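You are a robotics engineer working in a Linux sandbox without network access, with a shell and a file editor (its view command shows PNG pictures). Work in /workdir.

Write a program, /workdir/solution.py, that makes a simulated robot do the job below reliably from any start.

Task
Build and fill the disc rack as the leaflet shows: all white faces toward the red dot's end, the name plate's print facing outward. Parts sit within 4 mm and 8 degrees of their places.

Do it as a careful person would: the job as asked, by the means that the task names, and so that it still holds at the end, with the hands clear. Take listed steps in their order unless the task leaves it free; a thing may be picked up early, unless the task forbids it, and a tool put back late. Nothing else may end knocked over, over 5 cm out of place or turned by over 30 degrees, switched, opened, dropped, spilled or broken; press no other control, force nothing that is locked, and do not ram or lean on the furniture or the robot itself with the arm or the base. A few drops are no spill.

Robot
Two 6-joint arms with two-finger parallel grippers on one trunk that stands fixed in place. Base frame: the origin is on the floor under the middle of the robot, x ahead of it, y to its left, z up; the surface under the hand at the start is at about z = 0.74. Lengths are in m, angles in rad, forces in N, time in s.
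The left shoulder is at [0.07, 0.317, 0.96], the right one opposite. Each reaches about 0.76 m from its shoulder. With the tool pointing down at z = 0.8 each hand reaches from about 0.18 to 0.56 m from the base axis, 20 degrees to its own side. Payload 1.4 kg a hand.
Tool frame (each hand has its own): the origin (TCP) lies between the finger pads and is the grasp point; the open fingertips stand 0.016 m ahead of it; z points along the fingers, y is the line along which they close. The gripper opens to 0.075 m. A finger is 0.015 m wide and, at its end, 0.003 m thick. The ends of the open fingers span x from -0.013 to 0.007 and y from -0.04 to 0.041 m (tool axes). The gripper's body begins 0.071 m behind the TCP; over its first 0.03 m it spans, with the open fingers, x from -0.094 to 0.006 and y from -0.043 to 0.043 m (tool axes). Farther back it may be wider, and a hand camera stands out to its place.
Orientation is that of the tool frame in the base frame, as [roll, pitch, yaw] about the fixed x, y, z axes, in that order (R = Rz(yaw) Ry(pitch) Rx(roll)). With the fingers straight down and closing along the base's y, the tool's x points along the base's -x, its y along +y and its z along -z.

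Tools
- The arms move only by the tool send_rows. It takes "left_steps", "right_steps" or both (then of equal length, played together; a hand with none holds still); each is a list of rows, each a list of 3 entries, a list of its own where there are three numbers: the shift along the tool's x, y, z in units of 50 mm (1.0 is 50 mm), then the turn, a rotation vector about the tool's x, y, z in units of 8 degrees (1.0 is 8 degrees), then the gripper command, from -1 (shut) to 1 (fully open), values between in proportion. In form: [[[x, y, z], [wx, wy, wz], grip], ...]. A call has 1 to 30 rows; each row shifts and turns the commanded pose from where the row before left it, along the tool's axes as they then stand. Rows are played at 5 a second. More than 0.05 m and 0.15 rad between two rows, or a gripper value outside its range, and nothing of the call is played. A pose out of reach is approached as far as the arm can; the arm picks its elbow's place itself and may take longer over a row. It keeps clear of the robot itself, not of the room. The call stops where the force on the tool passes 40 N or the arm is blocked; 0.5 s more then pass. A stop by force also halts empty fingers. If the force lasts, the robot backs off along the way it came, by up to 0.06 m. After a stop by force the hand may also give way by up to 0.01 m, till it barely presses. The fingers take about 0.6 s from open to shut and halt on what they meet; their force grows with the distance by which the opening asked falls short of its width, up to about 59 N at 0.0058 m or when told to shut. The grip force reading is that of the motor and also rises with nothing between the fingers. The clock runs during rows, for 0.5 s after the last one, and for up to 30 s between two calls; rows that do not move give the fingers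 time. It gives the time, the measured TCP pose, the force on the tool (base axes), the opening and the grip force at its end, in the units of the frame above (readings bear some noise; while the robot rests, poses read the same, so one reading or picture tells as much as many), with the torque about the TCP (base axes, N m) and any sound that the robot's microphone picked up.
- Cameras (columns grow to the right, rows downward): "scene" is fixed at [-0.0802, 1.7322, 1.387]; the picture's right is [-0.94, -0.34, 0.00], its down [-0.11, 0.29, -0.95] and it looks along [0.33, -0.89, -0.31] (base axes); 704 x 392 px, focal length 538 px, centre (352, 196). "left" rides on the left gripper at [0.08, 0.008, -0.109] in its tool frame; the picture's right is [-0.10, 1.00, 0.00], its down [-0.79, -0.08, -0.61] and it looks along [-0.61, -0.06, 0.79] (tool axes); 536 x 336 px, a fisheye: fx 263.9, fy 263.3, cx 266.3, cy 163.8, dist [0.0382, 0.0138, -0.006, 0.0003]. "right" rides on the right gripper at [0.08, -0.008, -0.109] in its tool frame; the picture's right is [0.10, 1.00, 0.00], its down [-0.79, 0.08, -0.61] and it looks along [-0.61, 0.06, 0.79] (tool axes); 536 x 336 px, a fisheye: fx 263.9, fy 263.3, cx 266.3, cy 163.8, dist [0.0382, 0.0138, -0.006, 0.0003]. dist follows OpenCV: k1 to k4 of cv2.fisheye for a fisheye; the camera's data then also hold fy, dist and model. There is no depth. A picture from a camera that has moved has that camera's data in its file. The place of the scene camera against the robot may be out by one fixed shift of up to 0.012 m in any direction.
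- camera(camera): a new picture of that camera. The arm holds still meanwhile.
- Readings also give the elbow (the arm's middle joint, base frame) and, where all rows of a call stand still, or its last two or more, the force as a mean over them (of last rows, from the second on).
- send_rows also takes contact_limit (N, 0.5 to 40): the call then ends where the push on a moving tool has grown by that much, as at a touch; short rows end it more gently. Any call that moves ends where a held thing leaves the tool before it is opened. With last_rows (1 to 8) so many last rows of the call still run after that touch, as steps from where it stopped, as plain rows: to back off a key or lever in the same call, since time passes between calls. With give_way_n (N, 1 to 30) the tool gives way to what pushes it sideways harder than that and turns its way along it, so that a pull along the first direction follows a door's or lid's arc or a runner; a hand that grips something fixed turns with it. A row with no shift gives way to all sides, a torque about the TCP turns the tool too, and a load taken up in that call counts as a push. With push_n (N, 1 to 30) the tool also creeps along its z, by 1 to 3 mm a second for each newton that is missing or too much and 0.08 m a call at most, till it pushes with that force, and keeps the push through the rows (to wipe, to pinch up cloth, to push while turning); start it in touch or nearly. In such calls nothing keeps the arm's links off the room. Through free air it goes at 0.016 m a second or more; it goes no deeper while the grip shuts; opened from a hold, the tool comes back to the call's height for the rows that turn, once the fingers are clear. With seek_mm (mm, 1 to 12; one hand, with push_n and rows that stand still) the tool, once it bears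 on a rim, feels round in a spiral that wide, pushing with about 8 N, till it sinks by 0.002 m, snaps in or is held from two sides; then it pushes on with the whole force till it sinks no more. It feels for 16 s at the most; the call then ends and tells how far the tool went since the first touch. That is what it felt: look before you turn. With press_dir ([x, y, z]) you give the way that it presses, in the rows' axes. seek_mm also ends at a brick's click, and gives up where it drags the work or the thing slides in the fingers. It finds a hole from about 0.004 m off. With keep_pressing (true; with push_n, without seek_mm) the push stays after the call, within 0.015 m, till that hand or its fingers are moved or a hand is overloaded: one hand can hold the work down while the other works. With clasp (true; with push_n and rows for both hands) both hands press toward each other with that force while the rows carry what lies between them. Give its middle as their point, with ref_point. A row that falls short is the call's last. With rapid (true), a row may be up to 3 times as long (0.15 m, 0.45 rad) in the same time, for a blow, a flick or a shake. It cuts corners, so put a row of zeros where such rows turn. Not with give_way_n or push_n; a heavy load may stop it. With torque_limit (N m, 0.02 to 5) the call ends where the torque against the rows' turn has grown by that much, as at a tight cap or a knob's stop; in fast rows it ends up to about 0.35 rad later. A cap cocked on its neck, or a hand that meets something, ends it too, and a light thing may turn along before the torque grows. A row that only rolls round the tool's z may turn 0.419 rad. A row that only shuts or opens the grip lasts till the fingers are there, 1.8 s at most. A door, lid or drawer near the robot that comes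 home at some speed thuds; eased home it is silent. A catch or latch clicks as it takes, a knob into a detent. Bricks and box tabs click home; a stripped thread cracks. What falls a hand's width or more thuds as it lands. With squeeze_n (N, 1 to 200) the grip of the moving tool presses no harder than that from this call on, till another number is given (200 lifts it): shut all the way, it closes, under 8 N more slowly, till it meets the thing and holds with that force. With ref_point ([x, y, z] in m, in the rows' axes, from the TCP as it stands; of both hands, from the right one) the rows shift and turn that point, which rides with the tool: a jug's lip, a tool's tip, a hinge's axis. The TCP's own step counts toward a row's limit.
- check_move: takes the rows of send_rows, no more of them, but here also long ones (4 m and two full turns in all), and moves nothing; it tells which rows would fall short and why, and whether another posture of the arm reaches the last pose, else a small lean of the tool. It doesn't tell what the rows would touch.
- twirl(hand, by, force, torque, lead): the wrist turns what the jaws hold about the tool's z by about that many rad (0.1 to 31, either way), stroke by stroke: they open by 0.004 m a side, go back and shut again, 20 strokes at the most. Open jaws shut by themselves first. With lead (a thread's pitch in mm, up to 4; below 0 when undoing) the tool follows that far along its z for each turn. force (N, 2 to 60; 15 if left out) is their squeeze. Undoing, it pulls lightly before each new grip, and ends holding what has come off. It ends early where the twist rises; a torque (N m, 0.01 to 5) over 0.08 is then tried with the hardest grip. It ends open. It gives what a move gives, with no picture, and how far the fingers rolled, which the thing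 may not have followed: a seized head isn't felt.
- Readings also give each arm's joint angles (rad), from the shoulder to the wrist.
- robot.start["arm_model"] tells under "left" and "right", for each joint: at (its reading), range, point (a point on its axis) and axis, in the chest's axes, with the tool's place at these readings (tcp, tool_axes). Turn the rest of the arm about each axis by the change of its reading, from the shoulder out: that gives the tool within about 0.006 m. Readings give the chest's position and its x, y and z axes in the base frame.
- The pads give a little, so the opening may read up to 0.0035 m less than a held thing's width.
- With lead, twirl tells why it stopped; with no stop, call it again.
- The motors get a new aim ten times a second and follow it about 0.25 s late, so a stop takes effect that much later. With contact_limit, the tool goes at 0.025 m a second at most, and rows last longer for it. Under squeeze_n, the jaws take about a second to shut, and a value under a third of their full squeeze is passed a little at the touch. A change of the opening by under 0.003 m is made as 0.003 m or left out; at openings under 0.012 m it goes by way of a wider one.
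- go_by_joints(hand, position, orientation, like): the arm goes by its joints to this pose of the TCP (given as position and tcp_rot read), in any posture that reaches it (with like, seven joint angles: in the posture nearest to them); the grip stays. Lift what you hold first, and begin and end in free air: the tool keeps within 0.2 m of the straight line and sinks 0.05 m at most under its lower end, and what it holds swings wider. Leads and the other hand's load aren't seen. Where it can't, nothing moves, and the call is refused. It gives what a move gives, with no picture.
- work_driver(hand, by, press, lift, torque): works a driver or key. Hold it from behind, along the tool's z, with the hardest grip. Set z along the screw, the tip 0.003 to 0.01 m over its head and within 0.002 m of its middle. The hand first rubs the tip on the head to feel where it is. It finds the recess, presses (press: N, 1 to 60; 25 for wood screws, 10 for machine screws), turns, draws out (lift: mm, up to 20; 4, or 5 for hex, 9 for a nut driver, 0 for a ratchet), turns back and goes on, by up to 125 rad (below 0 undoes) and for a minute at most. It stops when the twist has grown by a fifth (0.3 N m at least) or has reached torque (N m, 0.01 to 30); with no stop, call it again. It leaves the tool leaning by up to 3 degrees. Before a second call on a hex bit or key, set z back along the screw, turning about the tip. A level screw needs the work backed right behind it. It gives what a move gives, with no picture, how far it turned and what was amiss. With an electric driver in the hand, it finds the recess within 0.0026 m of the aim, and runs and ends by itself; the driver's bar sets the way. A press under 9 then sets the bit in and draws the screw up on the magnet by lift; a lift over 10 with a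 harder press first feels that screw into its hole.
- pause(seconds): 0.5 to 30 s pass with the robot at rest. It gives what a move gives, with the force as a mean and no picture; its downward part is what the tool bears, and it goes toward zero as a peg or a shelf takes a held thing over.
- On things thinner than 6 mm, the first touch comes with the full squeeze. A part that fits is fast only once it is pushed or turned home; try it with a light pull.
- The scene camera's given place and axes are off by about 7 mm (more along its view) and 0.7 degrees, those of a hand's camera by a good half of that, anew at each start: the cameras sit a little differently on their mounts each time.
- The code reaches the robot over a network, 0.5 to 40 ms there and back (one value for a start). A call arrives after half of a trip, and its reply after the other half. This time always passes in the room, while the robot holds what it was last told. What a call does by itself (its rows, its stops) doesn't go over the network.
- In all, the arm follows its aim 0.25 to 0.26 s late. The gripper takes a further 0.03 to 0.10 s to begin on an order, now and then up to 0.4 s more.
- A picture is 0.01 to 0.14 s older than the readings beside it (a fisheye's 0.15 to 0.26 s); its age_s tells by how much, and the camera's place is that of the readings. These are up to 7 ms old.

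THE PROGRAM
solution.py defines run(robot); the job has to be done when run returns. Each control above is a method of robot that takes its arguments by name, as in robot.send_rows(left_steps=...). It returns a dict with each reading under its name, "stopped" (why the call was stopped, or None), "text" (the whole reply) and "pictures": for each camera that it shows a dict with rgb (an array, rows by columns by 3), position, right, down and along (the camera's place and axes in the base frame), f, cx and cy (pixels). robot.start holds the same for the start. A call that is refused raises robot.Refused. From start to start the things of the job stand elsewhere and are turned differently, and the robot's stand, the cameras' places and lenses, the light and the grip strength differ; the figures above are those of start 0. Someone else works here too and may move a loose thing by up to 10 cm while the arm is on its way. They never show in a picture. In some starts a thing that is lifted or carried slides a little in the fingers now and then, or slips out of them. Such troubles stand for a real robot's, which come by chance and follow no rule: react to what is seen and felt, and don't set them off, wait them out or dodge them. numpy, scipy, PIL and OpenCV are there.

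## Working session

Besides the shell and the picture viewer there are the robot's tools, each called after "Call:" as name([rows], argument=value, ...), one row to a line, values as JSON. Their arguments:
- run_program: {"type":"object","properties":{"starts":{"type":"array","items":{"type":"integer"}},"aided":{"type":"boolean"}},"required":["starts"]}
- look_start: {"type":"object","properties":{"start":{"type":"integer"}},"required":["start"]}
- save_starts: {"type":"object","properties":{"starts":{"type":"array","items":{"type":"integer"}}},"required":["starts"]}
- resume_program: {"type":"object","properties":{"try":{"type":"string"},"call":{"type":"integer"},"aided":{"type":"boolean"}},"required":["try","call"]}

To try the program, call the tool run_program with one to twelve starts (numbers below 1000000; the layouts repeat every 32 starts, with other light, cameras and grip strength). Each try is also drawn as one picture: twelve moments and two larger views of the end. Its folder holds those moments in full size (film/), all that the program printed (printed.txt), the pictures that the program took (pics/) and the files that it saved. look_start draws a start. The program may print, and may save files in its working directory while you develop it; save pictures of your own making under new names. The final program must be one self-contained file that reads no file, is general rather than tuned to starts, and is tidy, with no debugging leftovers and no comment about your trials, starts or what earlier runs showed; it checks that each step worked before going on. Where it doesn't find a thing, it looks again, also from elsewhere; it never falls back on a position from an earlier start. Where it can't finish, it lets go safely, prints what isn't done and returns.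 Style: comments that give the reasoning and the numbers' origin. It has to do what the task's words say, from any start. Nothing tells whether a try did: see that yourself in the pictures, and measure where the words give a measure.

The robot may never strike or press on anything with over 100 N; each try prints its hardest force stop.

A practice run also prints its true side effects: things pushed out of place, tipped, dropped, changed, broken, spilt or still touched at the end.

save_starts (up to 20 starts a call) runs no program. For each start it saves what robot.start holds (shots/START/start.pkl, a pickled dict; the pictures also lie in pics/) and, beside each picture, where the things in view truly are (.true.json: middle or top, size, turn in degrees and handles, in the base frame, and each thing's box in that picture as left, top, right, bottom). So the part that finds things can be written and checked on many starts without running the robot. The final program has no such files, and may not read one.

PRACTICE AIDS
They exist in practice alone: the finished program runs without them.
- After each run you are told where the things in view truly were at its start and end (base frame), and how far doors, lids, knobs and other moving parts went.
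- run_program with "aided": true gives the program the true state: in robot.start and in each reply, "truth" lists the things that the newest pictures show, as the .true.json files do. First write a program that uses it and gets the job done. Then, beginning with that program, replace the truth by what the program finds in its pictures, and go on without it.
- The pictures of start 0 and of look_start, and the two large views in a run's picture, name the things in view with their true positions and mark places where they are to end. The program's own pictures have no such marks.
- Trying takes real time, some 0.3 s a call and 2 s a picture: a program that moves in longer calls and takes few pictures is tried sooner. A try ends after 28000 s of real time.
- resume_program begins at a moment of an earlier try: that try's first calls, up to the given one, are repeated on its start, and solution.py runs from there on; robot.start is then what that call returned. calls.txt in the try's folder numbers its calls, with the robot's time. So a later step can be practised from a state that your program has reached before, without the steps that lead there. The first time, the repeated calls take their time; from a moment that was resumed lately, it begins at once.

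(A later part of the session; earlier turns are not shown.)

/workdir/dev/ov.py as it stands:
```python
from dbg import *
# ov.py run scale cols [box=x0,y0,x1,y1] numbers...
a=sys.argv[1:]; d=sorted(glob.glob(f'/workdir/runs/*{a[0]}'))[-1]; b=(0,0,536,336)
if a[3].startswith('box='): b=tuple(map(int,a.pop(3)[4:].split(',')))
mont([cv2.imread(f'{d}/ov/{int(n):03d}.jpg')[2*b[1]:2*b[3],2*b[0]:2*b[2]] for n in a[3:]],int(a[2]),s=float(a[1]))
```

```bash
cd /workdir; ls; ls runs | tail -12; wc -l src/*.py; cat build.sh
```

```text
__pycache__
build.sh
dev
exp
pics
runs
shots
solution.py
src
src_016
src_018
src_021
src_025
src_027
src_029
src_pre
start0
summ.py
up.py
v
029_start210
029_start211
029_start212
030_start224
030_start225
030_start228
030_start230
030_start234
030_start235
030_start237
030_start241
030_start245
   142 src/10_geometry.py
   331 src/20_shapes.py
   121 src/30_belief.py
   320 src/40_vision.py
   103 src/45_parts.py
   213 src/50_arm.py
   161 src/55_plan.py
   574 src/60_job.py
    48 src/90_dev.py
  2013 total
#!/bin/sh
# build.sh [final]: join the parts into solution.py; without "final" the logging hooks are appended
cd /workdir
if [ "$1" = final ]; then cat src/[0-8]*.py | grep -v '^ *NOTE(' > solution.py; else cat src/*.py > solution.py; fi
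python3 -m py_compile solution.py && wc -l solution.py
```

```bash
cd /workdir; cat src/60_job.py
```

```text
# ---------------------------------------------------------------------------------------------
# The job
# ---------------------------------------------------------------------------------------------

# Spots whose pictures together cover the bench that the arms reach, the middle first. A second
# round, 13 cm to the right, shows what the hand hid in the first.
LOOKOUTS = np.array([(x, y - aside) for aside in (0, 0.13) for x, y in [
    (0.42, 0.3), (0.42, -0.12), (0.24, -0.08), (0.24, 0.22), (0.62, -0.08), (0.42, 0.55),
    (0.4, -0.38), (0.62, 0.22), (0.42, 0.06), (0.22, -0.35), (0.62, -0.35), (0.22, 0.46),
    (0.62, 0.5)]])


def in_fingers(held, slide_mm):
    """The doubt about a part in the fingers. The pads fix it across them; between them it can
    slide, mostly down and out of the hand, and turn."""
    closing, out = np.eye(3)[abs(held[1:3, :3]).argmax(1)]
    return doubt(np.where(closing, 0.2, np.where(out, slide_mm, 0.5)),
                 np.where(closing, 1.5 * slide_mm, 0.4))


class Entry:
    """The way of a held part into a seat of this depth, in the frame of the seat's parent.
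    The joints are soft, so a part that lands on the rim presses with a few newtons only. It
    sticks there, and the next picture shows that it has not sunk.

    Each stage has the depth (mm) that proves it, and its stations: the height over the mouth (mm),
    the shift toward the end wall (mm) and the share of the tilt."""
    STRAIGHT = [(3.5, [(height, 0, 0) for height in (2, 1, 0, -1.5, -3, -5, -7, -9.5)])]
    # A slab has half a millimetre of play all round, which the arm achieves in one direction at
    # best. So it dips one corner in, slides it to the end wall, and rights itself against that.
    CORNER_FIRST = [(2.6, [(1, -3, 1), (-0.5, -3, 1), (-2, -3, 1), (-4.3, -3, 1)]),
                    (3.5, [(-4.3, 0, 1), (-4.3, 3, 1), (-4.3, 5, 1), (-4.5, 5, 0.8), (-5, 5, 0.6),
                           (-6, 5, 0.4), (-7, 4, 0.2), (-8, 2, 0), (-8, 0, 0)])]

    def __init__(self, arm, parent, seat, depth):
        self.arm, self.parent, self.seat, self.depth = arm, parent, seat, depth
        self.part = arm.load()
        tool = seat @ inverse(self.part.state)
        self.across = abs(tool[:3, 1]).round()
        along = np.cross(Z, self.across)
        self.along = along * np.sign(along @ tool[:3, 0])  # the camera has to see the low corner
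        self.corner, self.tilt, self.stages = seat[:3, 3], 0.0, self.STRAIGHT
        if isinstance(self.part.shape, Slab):
            _, width, height = self.part.shape.size
            self.corner = self.corner + self.along * width / 2 - Z * height / 2
            self.tilt, self.stages = 6.5 * MM / width, self.CORNER_FIRST
        # From the corner's place at the mouth: where it is aimed, and where it has got to.
        self.lead = self.got = np.zeros(3)

    def station(self, height_mm, wallward_mm, tilted):
        way = Z * (self.depth + height_mm * MM) + self.along * wallward_mm * MM + self.lead
        return (shift(*self.corner + way) @ turn(np.cross(Z, self.along) * self.tilt * tilted)
                @ shift(*-self.corner) @ self.seat)

    def above(self, height):
        return shift(z=height) @ self.station(*self.stages[0][1][0])

    def lower(self, places, stride=0.035):
        """Move the part through these places, and give how deep it is then seen to be."""
        arm, part, parent = self.arm, self.part, self.parent
        tools = [parent.world() @ place @ inverse(part.state) for place in places]
        arm.move(*tools, stride=stride, rest=1)
        arm.belief.loosen(arm.slots[6:12], 2.4 * JOINT_PLAY)  # a touch bends the arm
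        view = arm.view()
        view.fit(parent.root().family())
        view.fit([part], need=0.1)
        offset = inverse(parent.world()) @ part.world() @ inverse(self.seat)
        self.got = apply(offset, self.corner) - self.corner - Z * self.depth
        NOTE({4: "A", 8: "A", 9: "B", 1: "C" if stride < .01 else "R"}[len(places)], part.name, np.array([self.got @ self.across, -self.got @ self.along, self.got[2]]) / MM, turn_of(inverse(self.seat) @ inverse(parent.world()) @ part.world()) / DEG, arm.force)
        return -self.got[2]

    def attempt(self):
        """Go through the stages and on down to the seat. Gives whether the part is in."""
        for number, (proof_mm, rows) in enumerate(self.stages):
            sunk = self.lower([self.station(*row) for row in rows])
            if sunk < proof_mm * MM and number == 0 and abs(self.got @ self.across) < 0.5 * MM:
                sunk = self.lower([self.station(*rows[-1])])  # well aimed: the arm may only lag
            if sunk < proof_mm * MM:
                return False
        # A part that is 10 mm in falls home when let go; pulled out, it could lift the rail.
        home = self.depth - 2.5 * MM
        return any(self.lower([self.seat], stride=0.004) > enough
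                   for enough in (home, home, min(home, 10 * MM)))

    def adjust(self, misses):
        """Aim a little against the last miss. In case the sight is off, stray farther each time,
        on a spiral that steps by the golden angle."""
        miss = np.clip(self.got @ self.across, -1.5 * MM, 1.5 * MM) * self.across
        if self.stages is self.STRAIGHT:
            miss += np.clip(self.got @ self.along, -5 * MM, 5 * MM) * self.along
        stray = np.cos(2.4 * misses) * self.across + np.sin(2.4 * misses) * self.along
        self.lead = 0.1 * MM * misses * stray - 0.3 * miss


class Job:
    def __init__(self, robot):
        self.belief = belief = Belief()
        self.arms = self.left, self.right = Arm(robot, belief, "left"), Arm(robot, belief, "right")
        Body(belief, "shelf", Shelf()).put(None, shift())
        self.plinth = Body(belief, "plinth", Plinth())
        self.holder = Body(belief, "holder", Holder())
        self.leaflet = Body(belief, "leaflet", Leaflet())
        self.full_rack = Body(belief, "full rack", FullRack())
        self.rail, self.plate = make_rail(belief), make_plate(belief)
        self.dividers = [make_divider(belief, k + 1) for k in range(7)]
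        self.discs = [make_disc(belief, k + 1) for k in range(8)]
        self.to_do = [self.rail, *self.dividers, *self.discs, self.plate]
        self.things = [self.plinth, self.holder, self.rail, self.leaflet, *self.to_do[1:]]
        for part, home in zip(self.dividers + [self.plate], DIVIDER_HOMES + [PLATE_HOME]):
            home = shift(*np.array(home) * MM) @ turn(-Z * np.pi / 2 * (part is self.plate))
            part.sockets.append((self.holder, home))
            part.put(self.holder, home, doubt((0.4, 0.4, 0.1), 1))
        self.builder = None  # the arm that has the dividers on its side
        for arm in self.arms:
            arm.view(robot.start["pictures"][arm.name]).fit([arm.hand])

    # -- finding things

    def nearer_arm(self, spot):
        return min(self.arms, key=lambda arm: length(spot - arm.base[:2]))

    def park(self, arm):
        goal = hand_at(arm.base + (0.24, 0.1 * arm.side, 0), 20 * DEG * arm.side)
        if apart(arm.world(), goal) > 0.03:
            arm.travel(goal)

    def make_room(self, arm):
        self.park(self.right if arm is self.left else self.left)

    def overlook(self, spot, pitches=PITCHES):
        """Take stock from a picture of this spot of the bench, from 0.32 m up. The spot lies 18
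        degrees off the fingers' direction, in the part of the picture that the hand leaves free."""
        arm = self.nearer_arm(spot)
        way = spot - arm.base[:2]
        tools = []
        for pitch in pitches:
            tool = hand_at(0 * Z, bearing(way), pitch)
            eye = np.r_[spot - unit(way) * 0.32 * np.tan(pitch + 18 * DEG), TABLE + 0.32]
            tools.append(shift(*eye - (tool @ arm.camera.state)[:3, 3]) @ tool)
        self.make_room(arm)
        steepest = max(tools, key=lambda tool: min(arm.slack(tool), 0.03))
        arm.travel(steepest, opening=None if arm.load() else 0.015)
        arm.move(rest=1)
        view = arm.view()
        if not arm.load():
            view.fit([arm.hand])
        self.take_stock(view)
        return view

    def take_stock(self, view):
        """Check the known things against the picture, and look for the others, large ones first.
        A false match would mislead about the arm. So the things are first fitted all together, and
        the leaflet, whose print is full of straight edges, is left where it was found."""
        loose = [thing for thing in self.things if thing.loose() and thing is not self.leaflet]
        if loose:
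            view.fit([member for thing in loose for member in thing.family()], reach=45)
        for thing in self.things:
            if thing in loose:
                thing.may_have_slid(1, 0.3)
                if not view.fit(thing.family(), need=0.55) and view.overlooks(thing):
                    thing.lose()
                    NOTE("GONE", thing.name)
            if thing.state is None and thing not in self.discs:
                sockets = [socket for socket in thing.sockets if socket[0].known()]
                view.recognise(thing, view.sightings(thing.shape), sockets)
        lost = [disc for disc in self.discs if disc.state is None]
        if self.rail.known():
            lost = [disc for disc in lost if not view.recognise(disc, [], disc.sockets)]
        for place in view.sightings(Disc) if lost else []:
            if lost and view.recognise(lost[0], [place]):
                lost.pop(0)
        view.chart()
        NOTE("stock", len(lost), "discs lost")

    def search(self, wanted, looks=None):
        """Look over the bench till these things are known, first where they were last seen."""
        spots = list(LOOKOUTS)
        for body in wanted:
            if not body.known() and body.root().last_seen is not None:
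                last = body.root().last_seen[:2, 3]
                spots = [last] + sorted(LOOKOUTS, key=lambda spot: length(spot - last))
        for spot in spots[:looks]:
            if not all(body.known() for body in wanted):
                self.overlook(spot)

    def find(self, *wanted):
        self.search(wanted)
        missing = [body.name for body in wanted if not body.known()]
        if missing:
            raise Setback("no picture shows the " + ", ".join(missing))

    def start_afresh(self):
        """One false match can spoil much of what is believed, so measure all of it anew."""
        for arm in self.arms:
            self.park(arm)
            arm.forget_errors()
        for thing in self.things:
            if thing.loose():
                thing.lose()
        self.search(self.things)

    def sight(self, arm, body):
        """Take a picture, and from it the place of this thing. If the picture fits badly, the
        thing may have been nudged; if that doesn't explain it, the thing counts as lost."""
        view, root = arm.view(), body.root()
        if root.parent:
            seen = view.fit([root], need=0.45)  # the other hand hides much of it
        else:
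            # Parts rock a little in their sockets, so a filled rack fits less well than one thing.
            before, need = self.belief.save(), 0.45 if len(root.family()) > 8 else 0.55
            root.may_have_slid(0.7, 0.2)
            seen, at_rest = view.fit(root.family(), need), self.belief.save()
            if seen < 0.8:
                self.belief.restore(before)
                root.may_have_slid(8, 3)
                if view.fit(root.family(), need=max(0.62, seen + 0.1)):
                    NOTE("SHIFTED", root.name)
                    return view
                self.belief.restore(at_rest)
            if not seen:
                root.lose()
        if not seen:
            raise Setback(f"the {root.name} is not where it was")
        return view

    def check_grip(self, view, part):
        """Find the part in the fingers. It has slid only if that fits clearly better."""
        before = self.belief.save()
        part.put(part.parent, part.gripped, in_fingers(part.gripped, 0.5))
        firm, as_gripped = view.fit([part], need=0.1), self.belief.save()
        self.belief.restore(before)
        part.put(part.parent, part.gripped, in_fingers(part.gripped, 3))
        if firm < 0.72 and view.fit([part], need=max(0.6, firm + 0.18)):
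            NOTE("SLID", part.name, inverse(part.gripped) @ part.state)
            part.gripped = part.state
        else:
            self.belief.restore(as_gripped)

    # -- handling

    def aim(self, arm, body, place, within):
        """Bring the tool, or the part that it holds, to a place in the body's frame, by sight."""
        def goal():
            return body.world() @ place @ inverse(arm.load().state if arm.load() else shift())

        for _ in range(4):
            if length((goal() - arm.world())[:3, 3]) > 0.08:
                arm.travel(goal())
            arm.settle(goal(), 0.8 * within)
            view = self.sight(arm, body)
            if arm.load():
                self.check_grip(view, arm.load())
            NOTE("aim", body.name, inverse(arm.world()) @ goal())
            miss = apart(arm.world(), goal())
            if miss < within:
                return
        if miss > 3 * within:
            raise Setback(f"the hand stays {miss / MM:.0f} mm off its aim at the {body.name}")

    def close_on(self, arm, part, guise, grip):
        """Shut the fingers on the part; guise is the frame in it to which the grip refers.
        The pads give, so the opening may read up to 3.5 mm under the part's width."""
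        arm.move(opening=0, rest=2)
        felt = arm.opening
        if not max(grip.width - 4 * MM, grip.width / 3) < felt < grip.width + 2 * MM:
            arm.move(opening=grip.opening, rest=2)
            if felt < grip.width / 3 and part.parent not in self.arms:
                part.lose()
            raise Setback(f"the fingers shut to {felt / MM:.0f} mm at the {part.name}")
        # The pads square the part up; what the hand missed in their plane stays.
        miss = inverse(arm.world()) @ part.world() @ guise @ grip.tool
        miss = shift(miss[0, 3], 0, miss[2, 3]) @ turn(Y * turn_of(miss))
        part.grip, part.gripped = grip, miss @ inverse(grip.tool)
        part.put(arm, part.gripped, in_fingers(part.gripped, 0.5))

    def take(self, part, pick):
        """Come down on the part in stages, grip it and lift it. The last 3 mm go in one step,
        since fingertips that touch the bench can't be corrected sideways."""
        arm, grip = pick.arm, pick.grip
        if part.parent is arm:
            return
        guise, up = inverse(part.world()) @ pick.frame, part.world()[2, :3]
        self.make_room(arm)
        arm.travel(shift(z=0.05) @ pick.frame @ grip.tool, grip.opening)
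        play = max(1 * MM, (grip.opening - grip.width) / 4)
        for height, within in ((50 * MM, 15 * MM), (18 * MM, play), (3 * MM, 1.5 * MM)):
            self.aim(arm, part, shift(*up * height) @ guise @ grip.tool, within)
        arm.move(part.world() @ guise @ grip.tool)
        self.close_on(arm, part, guise, grip)
        arm.rise(0.04)

    def hand_over(self, part, pick, put, held_out):
        """One hand holds the part out in this pose, and the other takes it by its faces."""
        giver, taker, tool = pick.arm, put.arm, put.grip.tool
        self.make_room(giver)
        giver.travel(held_out @ pick.grip.tool)
        giver.move()
        self.check_grip(giver.view(), part)
        NOTE("given", part.state @ pick.grip.tool)
        # The arms' errors add up, so the taker keeps wide of the giver till it has seen the part.
        outside = shift(*0.035 * pick.grip.tool[:3, 2]) @ tool @ shift(z=-0.045)
        taker.travel(part.world() @ outside, put.grip.opening)
        self.aim(taker, part, outside, 15 * MM)
        self.aim(taker, part, tool @ shift(z=-0.028), 4 * MM)
        self.aim(taker, part, tool, 1.5 * MM)
        self.close_on(taker, part, shift(), put.grip)
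        giver.move(opening=pick.grip.opening, rest=1)
        away = shift(*0.04 * taker.world()[:3, 2])
        giver.move(away @ giver.world() @ shift(z=-0.04), stride=0.02)

    def insert(self, arm, parent, seat, depth):
        """Put the held part into its seat; if it catches, lift it and aim anew."""
        entry = Entry(arm, parent, seat, depth)
        self.make_room(arm)
        arm.travel(parent.world() @ entry.above(33 * MM) @ inverse(entry.part.state))
        self.aim(arm, parent, entry.above(33 * MM), 6 * MM)
        for misses in range(10):
            self.aim(arm, parent, entry.above(2 * MM), 1.3 * MM)
            unbent = self.belief.save()
            if entry.attempt():
                return
            self.belief.restore(unbent)
            arm.rise(16 * MM - entry.got[2])
            entry.adjust(misses)
        raise Setback(f"the {entry.part.name} does not go in")

    def let_go(self, arm, parent, place, deviations):
        """Open no wider than the neighbours in the rack allow, and draw the hand up."""
        part = arm.load()
        part.put(parent, place, deviations)
        arm.move(opening=min(arm.opening + 6.5 * MM, part.grip.opening), rest=1)
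        arm.rise(0.035)

    def set_down(self, arm, suits=lambda place: True):
        """Put the held part on a free place of the bench that suits."""
        part = arm.load()
        place = next(filter(suits, free_places(part, arm, part.grip)), None)
        if place is None:
            for spot in LOOKOUTS[:4]:
                self.overlook(spot)
            raise Setback(f"no free place is known for the {part.name}")
        goal = place @ inverse(part.state)
        self.make_room(arm)
        arm.travel(shift(z=0.04) @ goal)
        arm.settle(shift(z=0.015) @ goal, 3 * MM)
        arm.move(shift(z=-1 * MM) @ goal, stride=0.005)
        self.let_go(arm, None, part.world(), doubt(2, 1))

    def rake(self, part):
        """Push a part that no grip reaches toward the open bench, with a stroke of 5 cm. The name
        plate is pushed toward the middle of its holder, and takes that along by some 3 cm."""
        here = part.world()
        around = apply(here, part.shape.points) - here[:3, 3]
        ways = [unit((part.parent.world() - here)[:3, 3] * (X + Y))] if part.parent else spokes(24)

        def loss(stroke):
            way = [shift(*stroke * share) @ here for share in (0.3, 0.6, 1)]
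            rooms = [min(room_on_way(part, frames), 0.02) for frames in (way, way[-1:])]
            return length(way[-1][:2, 3] - EASY_SPOT) - 3 * sum(rooms)

        def rear_rim(ahead):
            """The slanting fingers have to start the farther back, the taller the part is."""
            start = here[:3, 3] + ahead * (around @ (ahead - Z / 2)).min()
            return shift(*start) @ turn(Z * bearing(ahead)) @ turn(Y * np.pi / 2)

        # The gain of a whole stroke outweighs any awkward posture.
        frames = [(60 * loss(0.05 * ahead), rear_rim(ahead))
                  for ahead in ways if loss(0.05 * ahead) < loss(0 * ahead)]
        picks = holds(part, product(self.arms, rakes()), frames, spread=True)
        if not picks:
            part.root().lose()
            raise Setback(f"the {part.name} is out of reach")
        arm, tool = picks[0].arm, picks[0].frame @ picks[0].grip.tool
        self.make_room(arm)
        arm.travel(shift(z=0.04) @ tool, opening=0)
        for height, within in ((40 * MM, 15 * MM), (15 * MM, 3 * MM)):
            self.aim(arm, part, inverse(here) @ shift(z=height) @ tool, within)
        tool = part.world() @ inverse(here) @ tool
        arm.move(tool, shift(*0.05 * picks[0].frame[:3, 2]) @ tool, stride=0.005)
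        NOTE("dragged", picks[0].frame[:3, 2], tool[:3, 2], arm.joints / DEG, picks[0].grip.cost, arm.force)
        arm.rise(0.04)
        part.root().lose()

    def tow(self, arm):
        """With the seated rail still in hand, slide the rack nearer if it stands far out. Where a
        joint reverses, its friction lifts the hand by up to 5 mm, so it is aimed 8 mm too low."""
        way = towing(self.plinth, arm)
        if len(way) > 1:
            NOTE("PULL", (inverse(self.plinth.world()) @ way[-1])[:2, 3])
            tool = inverse(self.plinth.world()) @ arm.world()
            pressing = [shift(z=-8 * MM) @ frame @ tool for frame in way]
            arm.move(*pressing, way[-1] @ tool, stride=0.007)
            arm.settle(way[-1] @ tool, 2 * MM)
            self.plinth.state = way[-1]
            self.plinth.may_have_slid(3, 2)
            self.sight(arm, self.plinth)
            NOTE("TOWED", inverse(self.plinth.world() @ tool) @ arm.world(), arm.force)
            if apart(arm.world(), self.plinth.world() @ tool) > 5 * MM:
                raise Setback("the rail has come off its pegs")

    def back_off(self):
        """After a setback, draw the empty hands back and lift the loaded ones."""
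        for arm in sorted(self.arms, key=lambda arm: bool(arm.load())):
            if arm.clearance([arm.world()], arm.opening, load=arm.load())[0] < 0.02:
                if arm.load():
                    arm.rise(0.04)
                else:
                    arm.move(arm.world() @ shift(z=-0.04), stride=0.015)

    # -- the leaflet's steps

    def picks(self, part, place=None):
        """The ways to take the part from where it is, or from this place."""
        if place is None and part.parent in self.arms:
            return [SimpleNamespace(arm=part.parent, grip=part.grip, cost=0)]
        place = part.world() if place is None else place
        # The name plate's slot in the holder is wide, so a slanting hand may tip it there.
        leans = (0, -6, 6, -12, 12) if part is self.plate and place[2, 2] > 0.9 else (0,)
        frames = [(abs(lean) / 12, place @ symmetry @ turn(Y * lean * DEG))
                  for symmetry in part.symmetries for lean in leans]
        return holds(part, product(self.arms, part.grips), frames, spread=True)

    def relay(self, part, suits):
        """Bring the part to a place on the bench that suits. True once it is there."""
        self.find(part)
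        picks = self.picks(part)
        if picks:
            NOTE("RELAY", part.name, picks[0].arm.name, picks[0].cost)
            self.take(part, picks[0])
            self.set_down(picks[0].arm, suits)
        elif part is self.plate or (part.parent is None and part is not self.rail):
            NOTE("DRAG", part.name, part.world()[:2, 3])
            self.rake(part)
        else:
            part.root().lose()
            raise Setback(f"the {part.name} is out of reach")
        return bool(picks)

    def clear_site(self):
        """Move the discs that lie where the rack is to be towed, or that it would shut in."""
        def pick_costs():
            return np.array([min([9] + [pick.cost for pick in self.picks(disc)]) for disc in discs])

        self.find(self.plinth, self.holder)
        self.builder = self.nearer_arm(self.holder.world()[:2, 3])
        discs = [disc for disc in self.discs if disc.known()]
        way = towing(self.plinth, self.builder, [self.rail, *discs])
        self.full_rack.put(None, way[-1])
        later = pick_costs()
        self.full_rack.lose()
        in_the_way = [disc for disc, harder in zip(discs, later - pick_costs())
                      if harder > 0.4 or swept(way, disc.world())]
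        for disc in in_the_way:
            self.persist(self.relay, disc, lambda place: not swept(way, place))

    def read_plate(self):
        """Look at the name plate aslant, to see on which side the print is."""
        self.find(self.plate)
        view = self.overlook(self.plate.world()[:2, 3], PITCHES[PITCHES > 12 * DEG])
        NOTE("INK", *(view.ink(self.plate) if self.plate.known() else ()))
        if self.plate.known() and not view.confirms(self.plate):
            self.plate.state = self.plate.state @ turn(Z * np.pi)
        return self.plate.known()

    def advance(self, alike, parent, seat, depth):
        """Put one of these parts into the seat and give it, or bring one to a place from which that
        can be done. Near ones go first, as they are in the way to the far ones. One that has
        fallen goes last, when the others no longer hem it in."""
        def seated(part):
            return part.parent is parent and length((part.state - seat)[:3, 3]) < 3 * MM

        def rank(part):
            return (not seated(part), part.parent not in (*self.arms, parent), not part.known(),
                    part.fallen, length(part.world()[:2, 3]) if part.loose() else 0)

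        self.search(alike, looks=2)
        part = min(alike, key=rank)
        self.find(parent, part)
        if seated(part):
            return part
        ways = product(self.arms, [grip for grip in part.grips if abs(grip.tool[0, 1]) > 0.9])
        frames = [(0, parent.world() @ seat @ symmetry) for symmetry in part.symmetries]
        puts = holds(part, ways, frames, spread=False, headroom=depth + 0.03)
        if not puts:
            raise Setback(f"the place of the {part.name} is out of reach")
        # Rather set the part down and grip it anew than put it in with an awkward hand.
        puts = [put for put in puts if put.cost < puts[0].cost + (1.5 if part.parent else 0.7)]
        plan = best_plan(part, self.picks(part), puts)
        if not plan:
            self.relay(part, lambda place: best_plan(
                part, [pick for pick in self.picks(part, place) if pick.cost < 1], puts))
            return None
        pick, put, held_out = plan
        NOTE("PLAN", part.name, pick.arm.name, pick.cost, put.arm.name, put.cost, part.grips.index(pick.grip), part.grips.index(put.grip))
        arm, guise = put.arm, inverse(parent.world()) @ put.frame
        self.take(part, pick)
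        if arm is not pick.arm:
            self.hand_over(part, pick, put, held_out)
        self.insert(arm, parent, guise, depth)
        if part is self.rail and arm is self.builder:
            self.tow(arm)
        self.let_go(arm, parent, seat, doubt(0.4, 0.2 if part is self.rail else 0.7))
        arm.move()
        view = self.sight(arm, parent)
        NOTE("SEATED", part.name, view.support([part]), view.confirms(part))
        # Pale wood on pale wood shows only half of its edges.
        if view.support([part]) < 0.3 or not view.confirms(part):
            part.lose()
            raise Setback(f"the {part.name} does not show in its place")
        return part

    def persist(self, step, *arguments):
        """Repeat a step till it is done. It begins each time from what is known by then."""
        setback = None
        for attempt in range(12):
            try:
                if setback:
                    print(f"Trying again, as {setback}.")
                    self.back_off()
                    if attempt == 6:
                        self.start_afresh()
                outcome = step(*arguments)
                if outcome:
                    return outcome
                setback = None
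            except Setback as new:
                NOTE("SETBACK", str(new))
                setback = new
                for arm in self.arms:
                    arm.failures.append(arm.world())
        raise setback or Setback("moving the parts about leads nowhere")

    def install(self, parts, parent, seats, depth):
        for part in parts:
            part.sockets += [(parent, seat) for seat in seats]
        for seat in seats:
            alike = [part for part in parts if part in self.to_do]
            self.to_do.remove(self.persist(self.advance, alike, parent, seat, depth))
            for arm in self.arms:
                arm.failures.clear()

    def build(self):
        try:
            self.search(self.things)
            self.clear_site()
        except Setback as setback:
            print(f"Going on, though {setback}.")  # each step looks again for what it needs
            self.persist(self.clear_hands)
        self.install([self.rail], self.plinth, [RAIL_SEAT], depth=14 * MM)
        self.install(self.dividers, self.rail, DIVIDER_SEATS, depth=18 * MM)
        self.install(self.discs, self.rail, DISC_SEATS, depth=29 * MM)
        self.persist(self.read_plate)
        self.install([self.plate], self.plinth, [PLATE_SEAT], depth=9 * MM)

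    def clear_hands(self):
        """Put down what is still held, and bring both hands up and away."""
        self.back_off()
        for arm in self.arms:
            if arm.load():
                self.set_down(arm)
        for arm in self.arms:
            self.park(arm)
        return True


def run(robot):
    job = Job(robot)
    for work in (job.build, lambda: job.persist(job.clear_hands)):
        try:
            work()
        except Setback as setback:
            print(f"Giving up, as {setback}.")
    if job.to_do:
        print("Not put in: " + ", ".join(part.name for part in job.to_do) + ".")
```

```bash
cd /workdir; grep -n "SETBACK" runs/030_start241/log.txt | head -20; cat runs/030_start241/printed.txt | head -30; cat dev/f.sh
```

```text
244:934s c690 p223 SETBACK the holder is not where it was hol:0.00 hol:0.00
247:948s c696 p225 SETBACK the holder is not where it was hol:0.00 hol:0.00
250:962s c702 p227 SETBACK the holder is not where it was hol:0.00 hol:0.00
253:976s c708 p229 SETBACK the holder is not where it was hol:0.00 hol:0.00
256:990s c714 p231 SETBACK the holder is not where it was hol:0.00 hol:0.00
259:1004s c720 p233 SETBACK the holder is not where it was hol:0.00 hol:0.00
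264:1030s c733 p237 SETBACK the holder is not where it was hol:0.00 hol:0.00
267:1044s c739 p239 SETBACK the holder is not where it was hol:0.00 hol:0.00
Trying again, as the holder is not where it was.
Trying again, as the holder is not where it was.
Trying again, as the holder is not where it was.
Trying again, as the holder is not where it was.
Trying again, as the holder is not where it was.
Trying again, as the holder is not where it was.
Trying again, as the holder is not where it was.
Trying again, as the holder is not where it was.
robot 1088s, real 1350s, cpu 228s, 249 pictures
#!/bin/bash
# f.sh run from to file width
sed 's/  */ /g; s/\[ /[/g' /workdir/runs/*$1/${4:-log}.txt | awk -v a=$2 -v b=$3 '$1+0>=a && $1+0<=b' | cut -c1-${5:-140}
```

```bash
cd /workdir; cat src/40_vision.py
```

```text
# ---------------------------------------------------------------------------------------------
# Seeing
# ---------------------------------------------------------------------------------------------

# From log red, green and blue to brightness and two colour contrasts. Red against green gets the
# most weight: it parts the plinth from the pale wood and hardly changes in a shadow.
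CONTRASTS = np.float32([[0.35, 2.5, 0], [0.45, -2.5, 0.8], [0.2, 0, -0.8]])
FAINT, CLEAR = 0.03, 0.12  # log contrast a pixel: wood grain stays below the first
GAMMA = 2.2


def edge_strength(slopes, one_way):
    return np.where(one_way, np.maximum(slopes[..., 0], 0), length(slopes))


class View:
    """One picture of a hand camera."""

    def __init__(self, camera, picture):
        self.camera, self.belief, self.picture = camera, camera.belief, picture
        self.rgb = np.float32(picture["rgb"])
        self.size = np.array(self.rgb.shape[1::-1])
        # The lens blurs light, not pixel values, so an edge is at its true place only in
        # linear light. The rough search can do with a softer picture.
        self.light = cv2.GaussianBlur((self.rgb / 255) ** GAMMA, (0, 0), 0.6)
        soft = np.log(cv2.GaussianBlur(self.rgb, (0, 0), 1.1) + 12) @ CONTRASTS
        self.slopes = [cv2.Sobel(soft, -1, 1, 0) / 8, cv2.Sobel(soft, -1, 0, 1) / 8]
        for slope in self.slopes:
            slope[[0, -1]] = slope[:, [0, -1]] = 0

    def pixels(self, points):
        """OpenCV's fisheye model. The given centre counts from the corner of the first pixel."""
        lens = self.picture
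        local = apply(inverse(self.camera.world()), points)
        aside = length(local[..., :2])[..., None] + 1e-12
        angle = np.arctan2(aside, local[..., 2:])
        bent = angle * np.polyval([*lens["dist"][::-1], 1], np.minimum(angle, 1.6) ** 2)
        return (local[..., :2] * bent / aside * (lens["f"], lens["fy"])
                + (lens["cx"] - 0.5, lens["cy"] - 0.5))

    def frames(self, points):
        """Which points are inside the picture, whose corners are black."""
        offsets = abs(self.pixels(points) - self.size / 2)
        return (offsets < self.size / 2 - 5).all(-1) & (length(offsets) < 0.53 * self.size[0])

    def shows(self, points, within=np.inf):
        """Which points are inside the picture, not hidden, and no farther away than this."""
        eye = self.camera.world()[:3, 3]
        shown = self.frames(points) & (length(points - eye) < within)
        shown[shown] = self.belief.unhidden(points[shown], eye)
        return shown

    def overlooks(self, body):
        """Whether the body is so plainly in view that a failed fit means it is gone."""
        points = apply(body.world(), body.shape.points[::10])
        eye = self.camera.world()[:3, 3]
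        shown = self.frames(points) & (length(points - eye) < 0.45)
        return (shown & self.belief.unhidden(points, eye, body.family())).mean() > 0.8

    def colours(self, points):
        pixels = np.float32(self.pixels(points))
        return cv2.remap(self.rgb, pixels[..., 0], pixels[..., 1], cv2.INTER_LINEAR)

    def samples(self, bodies):
        """The edge samples that ought to show, and how the belief's slots move their pixels."""
        eye = self.camera.world()[:3, 3]
        rows, owners = [], []
        for index, body in enumerate(bodies):
            frame = body.world()
            edges = body.shape.edges(apply(inverse(frame), eye)).reshape(-1, 3, 3) @ frame[:3, :3].T
            edges[:, 0] += frame[:3, 3]
            rows.append(edges)
            owners += [index] * len(edges)
        rows = np.vstack(rows)
        shown = (self.frames if isinstance(bodies[0].shape, Hand) else self.shows)(rows[:, 0])
        points, stretch, bright = rows[shown].transpose(1, 0, 2)
        owners = np.array(owners)[shown]
        pixels = self.pixels(points)
        lens = np.dstack([self.pixels(points + 1e-5 * axis) - pixels for axis in (X, Y, Z)]) / 1e-5
        along = np.einsum("nij,nj->ni", lens, stretch)
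        normals = along[:, ::-1] * (-1, 1) / (length(along)[:, None] + 1e-9)
        normals[np.einsum("ni,nij,nj->n", normals, lens, bright) < 0] *= -1
        twists = np.array([body.twists() for body in bodies]) - self.camera.twists()
        motion = np.concatenate([lens, np.cross(points[:, None], lens)], 2) @ twists[owners]
        # Samples nearer together than 4 pixels tell the same thing twice.
        return SimpleNamespace(pixels=pixels, normals=normals, one_way=bright.any(1), motion=motion,
                               weights=np.minimum(length(along) / 4, 1), owners=owners)

    def nearest_edges(self, samples, reach):
        """How far along each sample's normal the likeliest edge is, and how clear (0 to 1)."""
        steps = np.arange(-reach - 1, reach + 1.1, 0.5)
        points = samples.pixels[:, None] + steps[:, None] * samples.normals[:, None]
        aside = (samples.normals[:, ::-1] * (-1, 1))[:, None]
        light = sum(cv2.remap(self.light, np.float32(points + k * aside), None, cv2.INTER_CUBIC,
                              borderMode=cv2.BORDER_REPLICATE) for k in (-1, 0, 1)) / 3
        slopes = (light[:, 2:] - light[:, :-2]) / (light.mean(1, keepdims=True) + 0.01)
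        strength = edge_strength(slopes @ CONTRASTS / GAMMA, samples.one_way[:, None])
        before, here, after = strength[:, :-2], strength[:, 1:-1], strength[:, 2:]
        peaks = here * ((here >= before) & (here > after) & (here > FAINT))
        bend = np.minimum(before - 2 * here + after, -1e-9)
        offsets = steps[2:-2] + 0.25 * (before - after) / bend  # the top of a parabola
        best = np.arange(len(peaks)), (peaks * np.exp(-(steps[2:-2] / reach) ** 2)).argmax(1)
        return np.where(peaks[best] > 0, offsets[best], reach), np.minimum(peaks[best] / CLEAR, 1)

    def support(self, bodies):
        """The share of the bodies' edges that the picture has within a pixel of their place."""
        samples = self.samples(bodies)
        if samples.weights.sum() < 5:
            return 0.0
        offsets, clarity = self.nearest_edges(samples, 2)
        return np.average((abs(offsets) < 1) * clarity, weights=samples.weights)

    def rough_step(self, samples, root, reach):
        """Try many plausible changes of the belief (in standard deviations: columns of root) and
        give the one that lays the samples best on edges. The three changes that move the pixels
        most are scanned in a grid up to reach pixels; the best hits are then varied in all six."""
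        picked = slice(None, None, 1 + len(samples.pixels) // 300)
        pixels, weights = samples.pixels[picked], samples.weights[picked]
        normals = np.float32(samples.normals[picked])
        motion = (samples.motion[picked] @ root).reshape(2 * len(pixels), -1)
        squares, modes = np.linalg.eigh(motion.T @ motion / len(pixels))
        sizes, modes = np.sqrt(abs(squares[::-1][:6])) + 1e-6, modes.T[::-1][:6]

        def best_of(trials):
            moved = pixels + (trials @ (motion @ modes.T).T).reshape(len(trials), -1, 2)
            columns, rows = np.clip(moved.round().astype(int), 0, self.size - 1).transpose(2, 0, 1)
            slopes = sum(self.slopes[k][rows, columns] * normals[:, k, None] for k in (0, 1))
            hits = np.minimum(edge_strength(slopes, samples.one_way[picked]) / CLEAR, 1)
            merit = hits @ weights / weights.sum() - 0.004 * (trials ** 2).sum(1)
            return trials[np.argsort(-merit)[:25]]

        counts = (np.minimum(3.2 * sizes[:3], (reach, reach, reach / 2)) / 2).astype(int)
        grid = np.array(list(product(*(range(-n, n + 1) for n in counts), [0], [0], [0])))
        best = best_of(2 * grid / sizes)
        chance = np.random.default_rng(0)
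        for spread in (2.0, 1.2, 0.7):
            noise = chance.normal(size=(30, *best.shape)) * np.minimum(spread / sizes, 0.7)
            best = best_of(np.vstack([best, *(best + noise)]))
        return best[0] @ modes

    def fit(self, bodies, need=0.5, reach=30):
        """Correct the belief so that the bodies' edges lie on those of the picture (an iterated
        Kalman update). Gives their support; under need, nothing changes and it gives 0."""
        saved = self.belief.save()
        values, vectors = np.linalg.eigh(self.belief.covariance)
        root = (vectors * np.sqrt(abs(values)))[:, values > 1e-14]
        step = None
        for radius in (None, 4, 3, 2, 2):
            samples = self.samples(bodies)
            if samples.weights.sum() < 5:
                self.belief.restore(saved)
                return 0.0
            if radius is None:
                step = self.rough_step(samples, root, reach)
            else:
                offsets, clarity = self.nearest_edges(samples, radius)
                effect = np.einsum("ni,nij->nj", samples.normals, samples.motion) @ root
                wanted = offsets + effect @ step
                # An edge is found to half a pixel. The models' own errors don't average out,
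                # so a picture counts as 100 samples at most.
                trust = clarity * samples.weights * min(1, 100 / samples.weights.sum()) / 0.5 ** 2
                for _ in range(4):
                    weights = trust / (1 + ((wanted - effect @ step) / (0.3 * radius)) ** 2)
                    information = np.eye(len(step)) + effect.T @ (effect * weights[:, None])
                    step = np.linalg.solve(information, effect.T @ (weights * wanted))
            self.belief.restore(saved, root @ step)
        support = self.support(bodies)
        if support < need:
            self.belief.restore(saved)
            return 0.0
        self.belief.covariance = root @ np.linalg.solve(information, root.T)
        return support

    def chart(self):
        """Note where the bench is bare, so that nothing is put down on a thing or past its edge."""
        shown = self.shows(BENCH, within=0.55)
        tint = tints(self.colours(BENCH), shown)
        self.belief.bare[shown] = np.maximum(tint["grey"], tint["red"])[shown] < 0.5

    def sightings(self, shape):
        """Level poses where a plan view of the picture has the shape's pattern, best first."""
        cell, cells = 2.5 * MM, 400
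        corner = self.camera.world()[:2, 3] - cell * cells / 2
        plan = np.dstack([*(np.mgrid[:cells, :cells] * cell + corner[:, None, None]),
                          np.full((cells, cells), TABLE)])
        for body in self.belief.bodies():
            if body.shape.deck:
                covered = body.shape.gaps(apply(inverse(body.world()), plan)) < 1 * MM
                plan[covered, 2] += body.shape.deck * MM
        tops = plan + Z * shape.height * MM
        shown = self.shows(tops, shape.sight * MM)
        tint = np.float32((tints(self.colours(tops), shown)[shape.tint] - 0.5) * shown)
        merits = []
        for yaw in shape.yaws:
            half = int(length(shape.outside).max() * MM / cell) + 8
            pattern = np.zeros((2 * half + 1, 2 * half + 1), np.float32)
            for points, sign in ((shape.inside, 1), (shape.outside, -1)):
                spots = (points @ turn(Z * yaw * DEG)[:2, :2].T * MM / cell).round().astype(int)
                np.add.at(pattern, tuple(spots.T + half), sign / len(points))
            merits.append(cv2.filter2D(tint, -1, pattern, borderType=cv2.BORDER_CONSTANT))
        merit, yaws = np.max(merits, 0), np.argmax(merits, 0)
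        found = []
        while len(found) < shape.rivals and merit.max() > shape.likeness:
            spot = np.unravel_index(merit.argmax(), merit.shape)
            found.append(shift(*plan[spot]) @ turn(Z * shape.yaws[yaws[spot]] * DEG))
            merit[length(plan - plan[spot]) < shape.spacing * MM] = 0
        return found

    def tone(self, body, points_mm, rank=0.5):
        """The median log colour (or another quantile) of a body at those of these points that
        show; NaN if none does."""
        points = apply(body.world(), np.array(points_mm) * MM)
        points = points[self.shows(points)]
        if not len(points):
            return np.full(3, np.nan)
        return np.log(np.quantile(self.colours(points[None])[0], rank, axis=0) + 8)

    def wooden(self, body, points_mm):
        """Of those of these points around a body that show, the share that has a warm colour."""
        points = apply(body.world(), np.array(points_mm) * MM)
        shown = self.shows(points)
        return (warm(self.colours(points[None])[0]) & shown).sum() / max(shown.sum(), 1)

    def ink(self, plate):
        """How much darker than its margin the band of print is, on the face that the camera sees
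        (NaN at a grazing angle), and whether that is the face believed to bear the print."""
        toward = unit(apply(inverse(plate.world()), self.camera.world()[:3, 3]))[0]
        ink, blank = (self.tone(plate, np.insert(band, 0, 2 * np.sign(toward), 1), rank=0.25)[0]
                      for band in (Plate.ink, Plate.blank))
        return blank - ink if abs(toward) > 0.2 else np.nan, toward > 0

    def confirms(self, body):
        """A thing can't be where another one is. And edges hardly tell which way round the
        plinth, a disc or the name plate lies, but colours do."""
        if self.belief.gaps(body.world()[None, :3, 3], body.family())[0] < 0:
            return False
        if isinstance(body.shape, Plinth):
            dot, around = (self.tone(body, RED_DOT + radius * spokes(8)) for radius in (3, 13))
            red, green, _ = dot - around
            return red - green > 0.3
        if isinstance(body.shape, Leaflet):  # the wall has a straight foot too, but no ends
            return all(self.wooden(body, np.insert(border, 2, 0, 1)) > 0.6
                       for border in Leaflet.borders)
        if isinstance(body.shape, Disc):
            return self.confirms_disc(body)
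        return not isinstance(body.shape, Slab) or self.confirms_slab(body)

    def confirms_disc(self, disc):
        if disc.parent:  # in the rack only its rim shows, half white and half black
            white, black = (np.roll(22.3 * spokes(48), 1, 1) + x * X for x in (2.5, -2.5))
            return (self.wooden(disc, white) < 0.5
                    and (self.tone(disc, white) - self.tone(disc, black)).mean() > 0.3)
        # A face is plain, bluer than wood, and has wood around it, unlike the discs printed
        # on the leaflet. Half a circle could be the end of a round bar.
        up, ring = np.sign(disc.world()[2, 0]), np.roll(spokes(16), 1, 1)
        face = np.vstack([7 * ring, 14 * ring]) + 5 * up * X
        contrast = self.tone(disc, face, rank=0.5 - 0.35 * up) - self.tone(disc, 38 * ring)
        return ((contrast.mean() + 0.15) * up > 0 and contrast[2] > contrast[0]
                and self.wooden(disc, 38 * ring) > 0.6
                and self.frames(apply(disc.world(), 22 * MM * ring)).all())

    def confirms_slab(self, slab):
        frame = slab.world()
        if slab.parent is None:  # the holder has corners too, but it is grey
            top = np.sign(frame[2, 0]) * slab.shape.height / 2
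            if self.wooden(slab, np.insert(patch(span(0, 16), span(0, 16)), 0, top, 1)) < 0.5:
                return False
        if not isinstance(slab.shape, Plate):
            return True
        # A plate that falls tips over its long edge, so its ends keep their sides.
        same_ends = slab.parent or slab.last_seen is None or frame[:, 1] @ slab.last_seen[:, 1] > 0
        ink, printed = self.ink(slab)
        return same_ends and not (ink < 0.25 if printed else ink > 0.25)

    def recognise(self, body, places, sockets=()):
        """Fit the body at each of these places, in every stance, and in each of these sockets.
        Keep the best fit, if it is good enough."""
        before = self.belief.save()
        best, outcome = 0.0, (None, before)
        for parent, state in [(None, place @ stance) for place in places
                              for stance in body.shape.stances] + list(sockets):
            if parent:
                body.put(parent, state, doubt(0.4, 1))
            else:
                body.put(None, state, doubt(3, 4) * body.fallen)  # it may have landed on something
                body.may_have_slid(40, 10)
            support = self.fit(body.family(), need=body.shape.proof, reach=12)
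            if support > best and self.confirms(body):
                best, outcome = support, (parent, self.belief.save())
            self.belief.restore(before)
        body.parent = outcome[0]
        self.belief.restore(outcome[1])
        return best


def warm(colours):
    """Wood has a log ratio of red to blue of about 0.5; paper and paint stay under 0.15."""
    return np.log((colours[..., 0] + 8) / (colours[..., 2] + 8)) > 0.25


def tints(colours, shown):
    """How far (0 to 1) each cell of a plan view has each tint. Colours are taken against the
    bench's, which is the commonest warm one, so the light and the camera's cast drop out."""
    logs = np.log(colours + 8)
    wood = shown & warm(colours)
    logs = logs - (np.median(logs[wood], 0) if wood.any() else 0)
    bright = logs.mean(2)

    def ramp(values, low, high):
        return np.clip((values - low) / (high - low), 0, 1)

    slopes = np.dstack(np.gradient(logs @ CONTRASTS, axis=(0, 1)))
    grey = np.maximum(ramp(logs[..., 2] - logs[..., 0], 0.12, 0.32), ramp(-bright, 1.1, 1.5))
    return {"red": ramp(logs[..., 0] - logs[..., 1], 0.1, 0.25),
            "grey": grey,
            "slate": grey * ramp(-bright, 0.1, 0.4),
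            "shade": ramp(cv2.blur(bright, (9, 9)) - bright, -0.4, 0.4),
            "edge": ramp(length(slopes), FAINT, CLEAR)}
```

```bash
cd /workdir/dev; bash f.sh 030_start241 890 1090 log 200; python3 ov.py 030_start241 1.0 3 220 221 222 223 224 241
```

```text
892s c660 p213 aim disc no. 3 [-2.2 0.1 1.6 0.4 0.4 0.1] dis:0.85
894s c662 p214 aim disc no. 3 [-0.6 0.4 2.3 0.2 0.1 0.4] dis:0.89
896s c664 p215 aim disc no. 3 [1.7 -0.5 2.1 0.3 0.1 0.7] dis:0.76
897s c666 p216 aim disc no. 3 [1.1 -0.6 0.7 0.4 0.1 0.3] dis:0.76
911s c673 p217 aim rail [0.8 1.9 0.1 0.1 0.2 0.1] pli:0.80 dis:0.78
913s c676 p218 aim rail [-1.2 0.2 -1.2 0.1 0.1 0.3] pli:0.80 dis:0.82
916s c678 p219 A disc no. 3 [0.64 1.73 -6.35] [-0.16 -0.25 -0. ] [-0.6 -0.8 1.8] pli:0.79 dis:0.79
918s c680 p220 C disc no. 3 [0.03 1.09 -27.29] [-0.39 -0.08 0.07] [-3.1 2.5 7.1] pli:0.80 dis:0.60
922s c684 p221 SEATED disc no. 3 0.62 True pli:0.78 pli:0.00
927s c687 p222 stock 0 discs lost lef:0.91 pli:0.69 pli:0.70 hol:0.71
927s c687 p222 INK 0.601388 True 
927s c687 p222 PLAN name plate left 0.6 left 0.23 21 21 
934s c690 p223 SETBACK the holder is not where it was hol:0.00 hol:0.00
939s c693 p224 stock 0 discs lost lef:0.95 pli:0.71 pli:0.72 hol:0.00 hol:0.00 hol:0.78 hol:0.00 hol:0.00 hol:0.00 hol:0.00 hol:0.00
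939s c693 p224 PLAN name plate left 0.85 left 0.23 21 21 
948s c696 p225 SETBACK the holder is not where it was hol:0.00 hol:0.00
953s c699 p226 stock 0 discs lost lef:0.96 pli:0.73 pli:0.73 hol:0.00 hol:0.00 hol:0.79 hol:0.00 hol:0.00 hol:0.00 hol:0.00 hol:0.00
953s c699 p226 PLAN name plate left 1.11 left 0.23 21 21 
962s c702 p227 SETBACK the holder is not where it was hol:0.00 hol:0.00
967s c705 p228 stock 0 discs lost lef:0.96 pli:0.73 pli:0.73 hol:0.00 hol:0.00 hol:0.78 hol:0.00 hol:0.00 hol:0.00 hol:0.00 hol:0.00
967s c705 p228 PLAN name plate left 1.36 left 0.23 21 21 
976s c708 p229 SETBACK the holder is not where it was hol:0.00 hol:0.00
981s c711 p230 stock 0 discs lost lef:0.96 pli:0.73 pli:0.73 hol:0.00 hol:0.00 hol:0.79 hol:0.00 hol:0.00 hol:0.00 hol:0.00 hol:0.00
981s c711 p230 PLAN name plate left 1.61 left 0.23 21 21 
990s c714 p231 SETBACK the holder is not where it was hol:0.00 hol:0.00
995s c717 p232 stock 0 discs lost lef:0.95 pli:0.73 pli:0.73 hol:0.00 hol:0.00 hol:0.79 hol:0.00 hol:0.00 hol:0.00 hol:0.00 hol:0.00
995s c717 p232 PLAN name plate left 1.86 left 0.23 21 21 
1004s c720 p233 SETBACK the holder is not where it was hol:0.00 hol:0.00
1012s c724 p234 stock 0 discs lost lef:0.96 hol:0.00 hol:0.00 hol:0.78 hol:0.00 hol:0.00 hol:0.00 hol:0.00 hol:0.00 lea:0.88 lea:0.93 lea:0.88 lea:0.00 lea:0.00 lea:0.00 lea:0.00 lea:0.00 lea:0.00 lea
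1018s c727 p235 stock 0 discs lost lef:0.94 hol:0.82 pli:0.00 pli:0.00 hol:0.82
1022s c730 p236 stock 0 discs lost lef:0.90 hol:0.78 pli:0.00 pli:0.79 pli:0.00 pli:0.00 hol:0.78
1022s c730 p236 PLAN name plate left 2.1 left 0.23 21 21 
1030s c733 p237 SETBACK the holder is not where it was hol:0.00 hol:0.00
1036s c736 p238 stock 0 discs lost lef:0.96 pli:0.73 pli:0.73 hol:0.00 hol:0.00 hol:0.78 hol:0.00 hol:0.00 hol:0.00 hol:0.00 hol:0.00
1036s c736 p238 PLAN name plate left 2.36 left 0.23 21 21 
1044s c739 p239 SETBACK the holder is not where it was hol:0.00 hol:0.00
1050s c742 p240 stock 0 discs lost lef:0.95 pli:0.73 pli:0.73 hol:0.00 hol:0.00 hol:0.78 hol:0.00 hol:0.00 hol:0.00 hol:0.78 hol:0.00
1050s c742 p240 PLAN name plate left 2.29 left 0.53 99 99 
1059s c745 p241 aim name plate [-0.2 2.2 0.4 0. -0.1 0.3] hol:0.76 hol:0.00
1061s c747 p242 aim name plate [-0.2 -1.6 0.8 0. 0.3 -0.1] hol:0.79 hol:0.00
1063s c749 p243 aim name plate [0.1 -0.5 -0.1 0. 0.3 -0.1] hol:0.81
1071s c755 p244 aim plinth [0.3 1.3 -1.9 0.4 -1.6 -0. ] pli:0.72 pli:0.00 nam:0.94
1074s c757 p245 aim plinth [0.4 1.1 -0.6 0. -0.1 0.2] pli:0.73 pli:0.00 nam:0.99
1076s c759 p246 A name plate [0.38 3.55 -4.84] [4.49 0.12 0.33] [-3.3 1.3 0.7] pli:0.69 nam:0.98
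1079s c761 p247 B name plate [0.71 -0.19 -9.27] [0.64 -0.21 -0.24] [-6. 4.6 0.5] pli:0.70 nam:0.98
1081s c763 p248 C name plate [0.42 0.14 -9.03] [-0.12 0.01 0.08] [-1.8 2.3 -0.2] pli:0.71 nam:0.98
1084s c767 p249 SEATED name plate 0.93 True pli:0.74 pli:0.00
```

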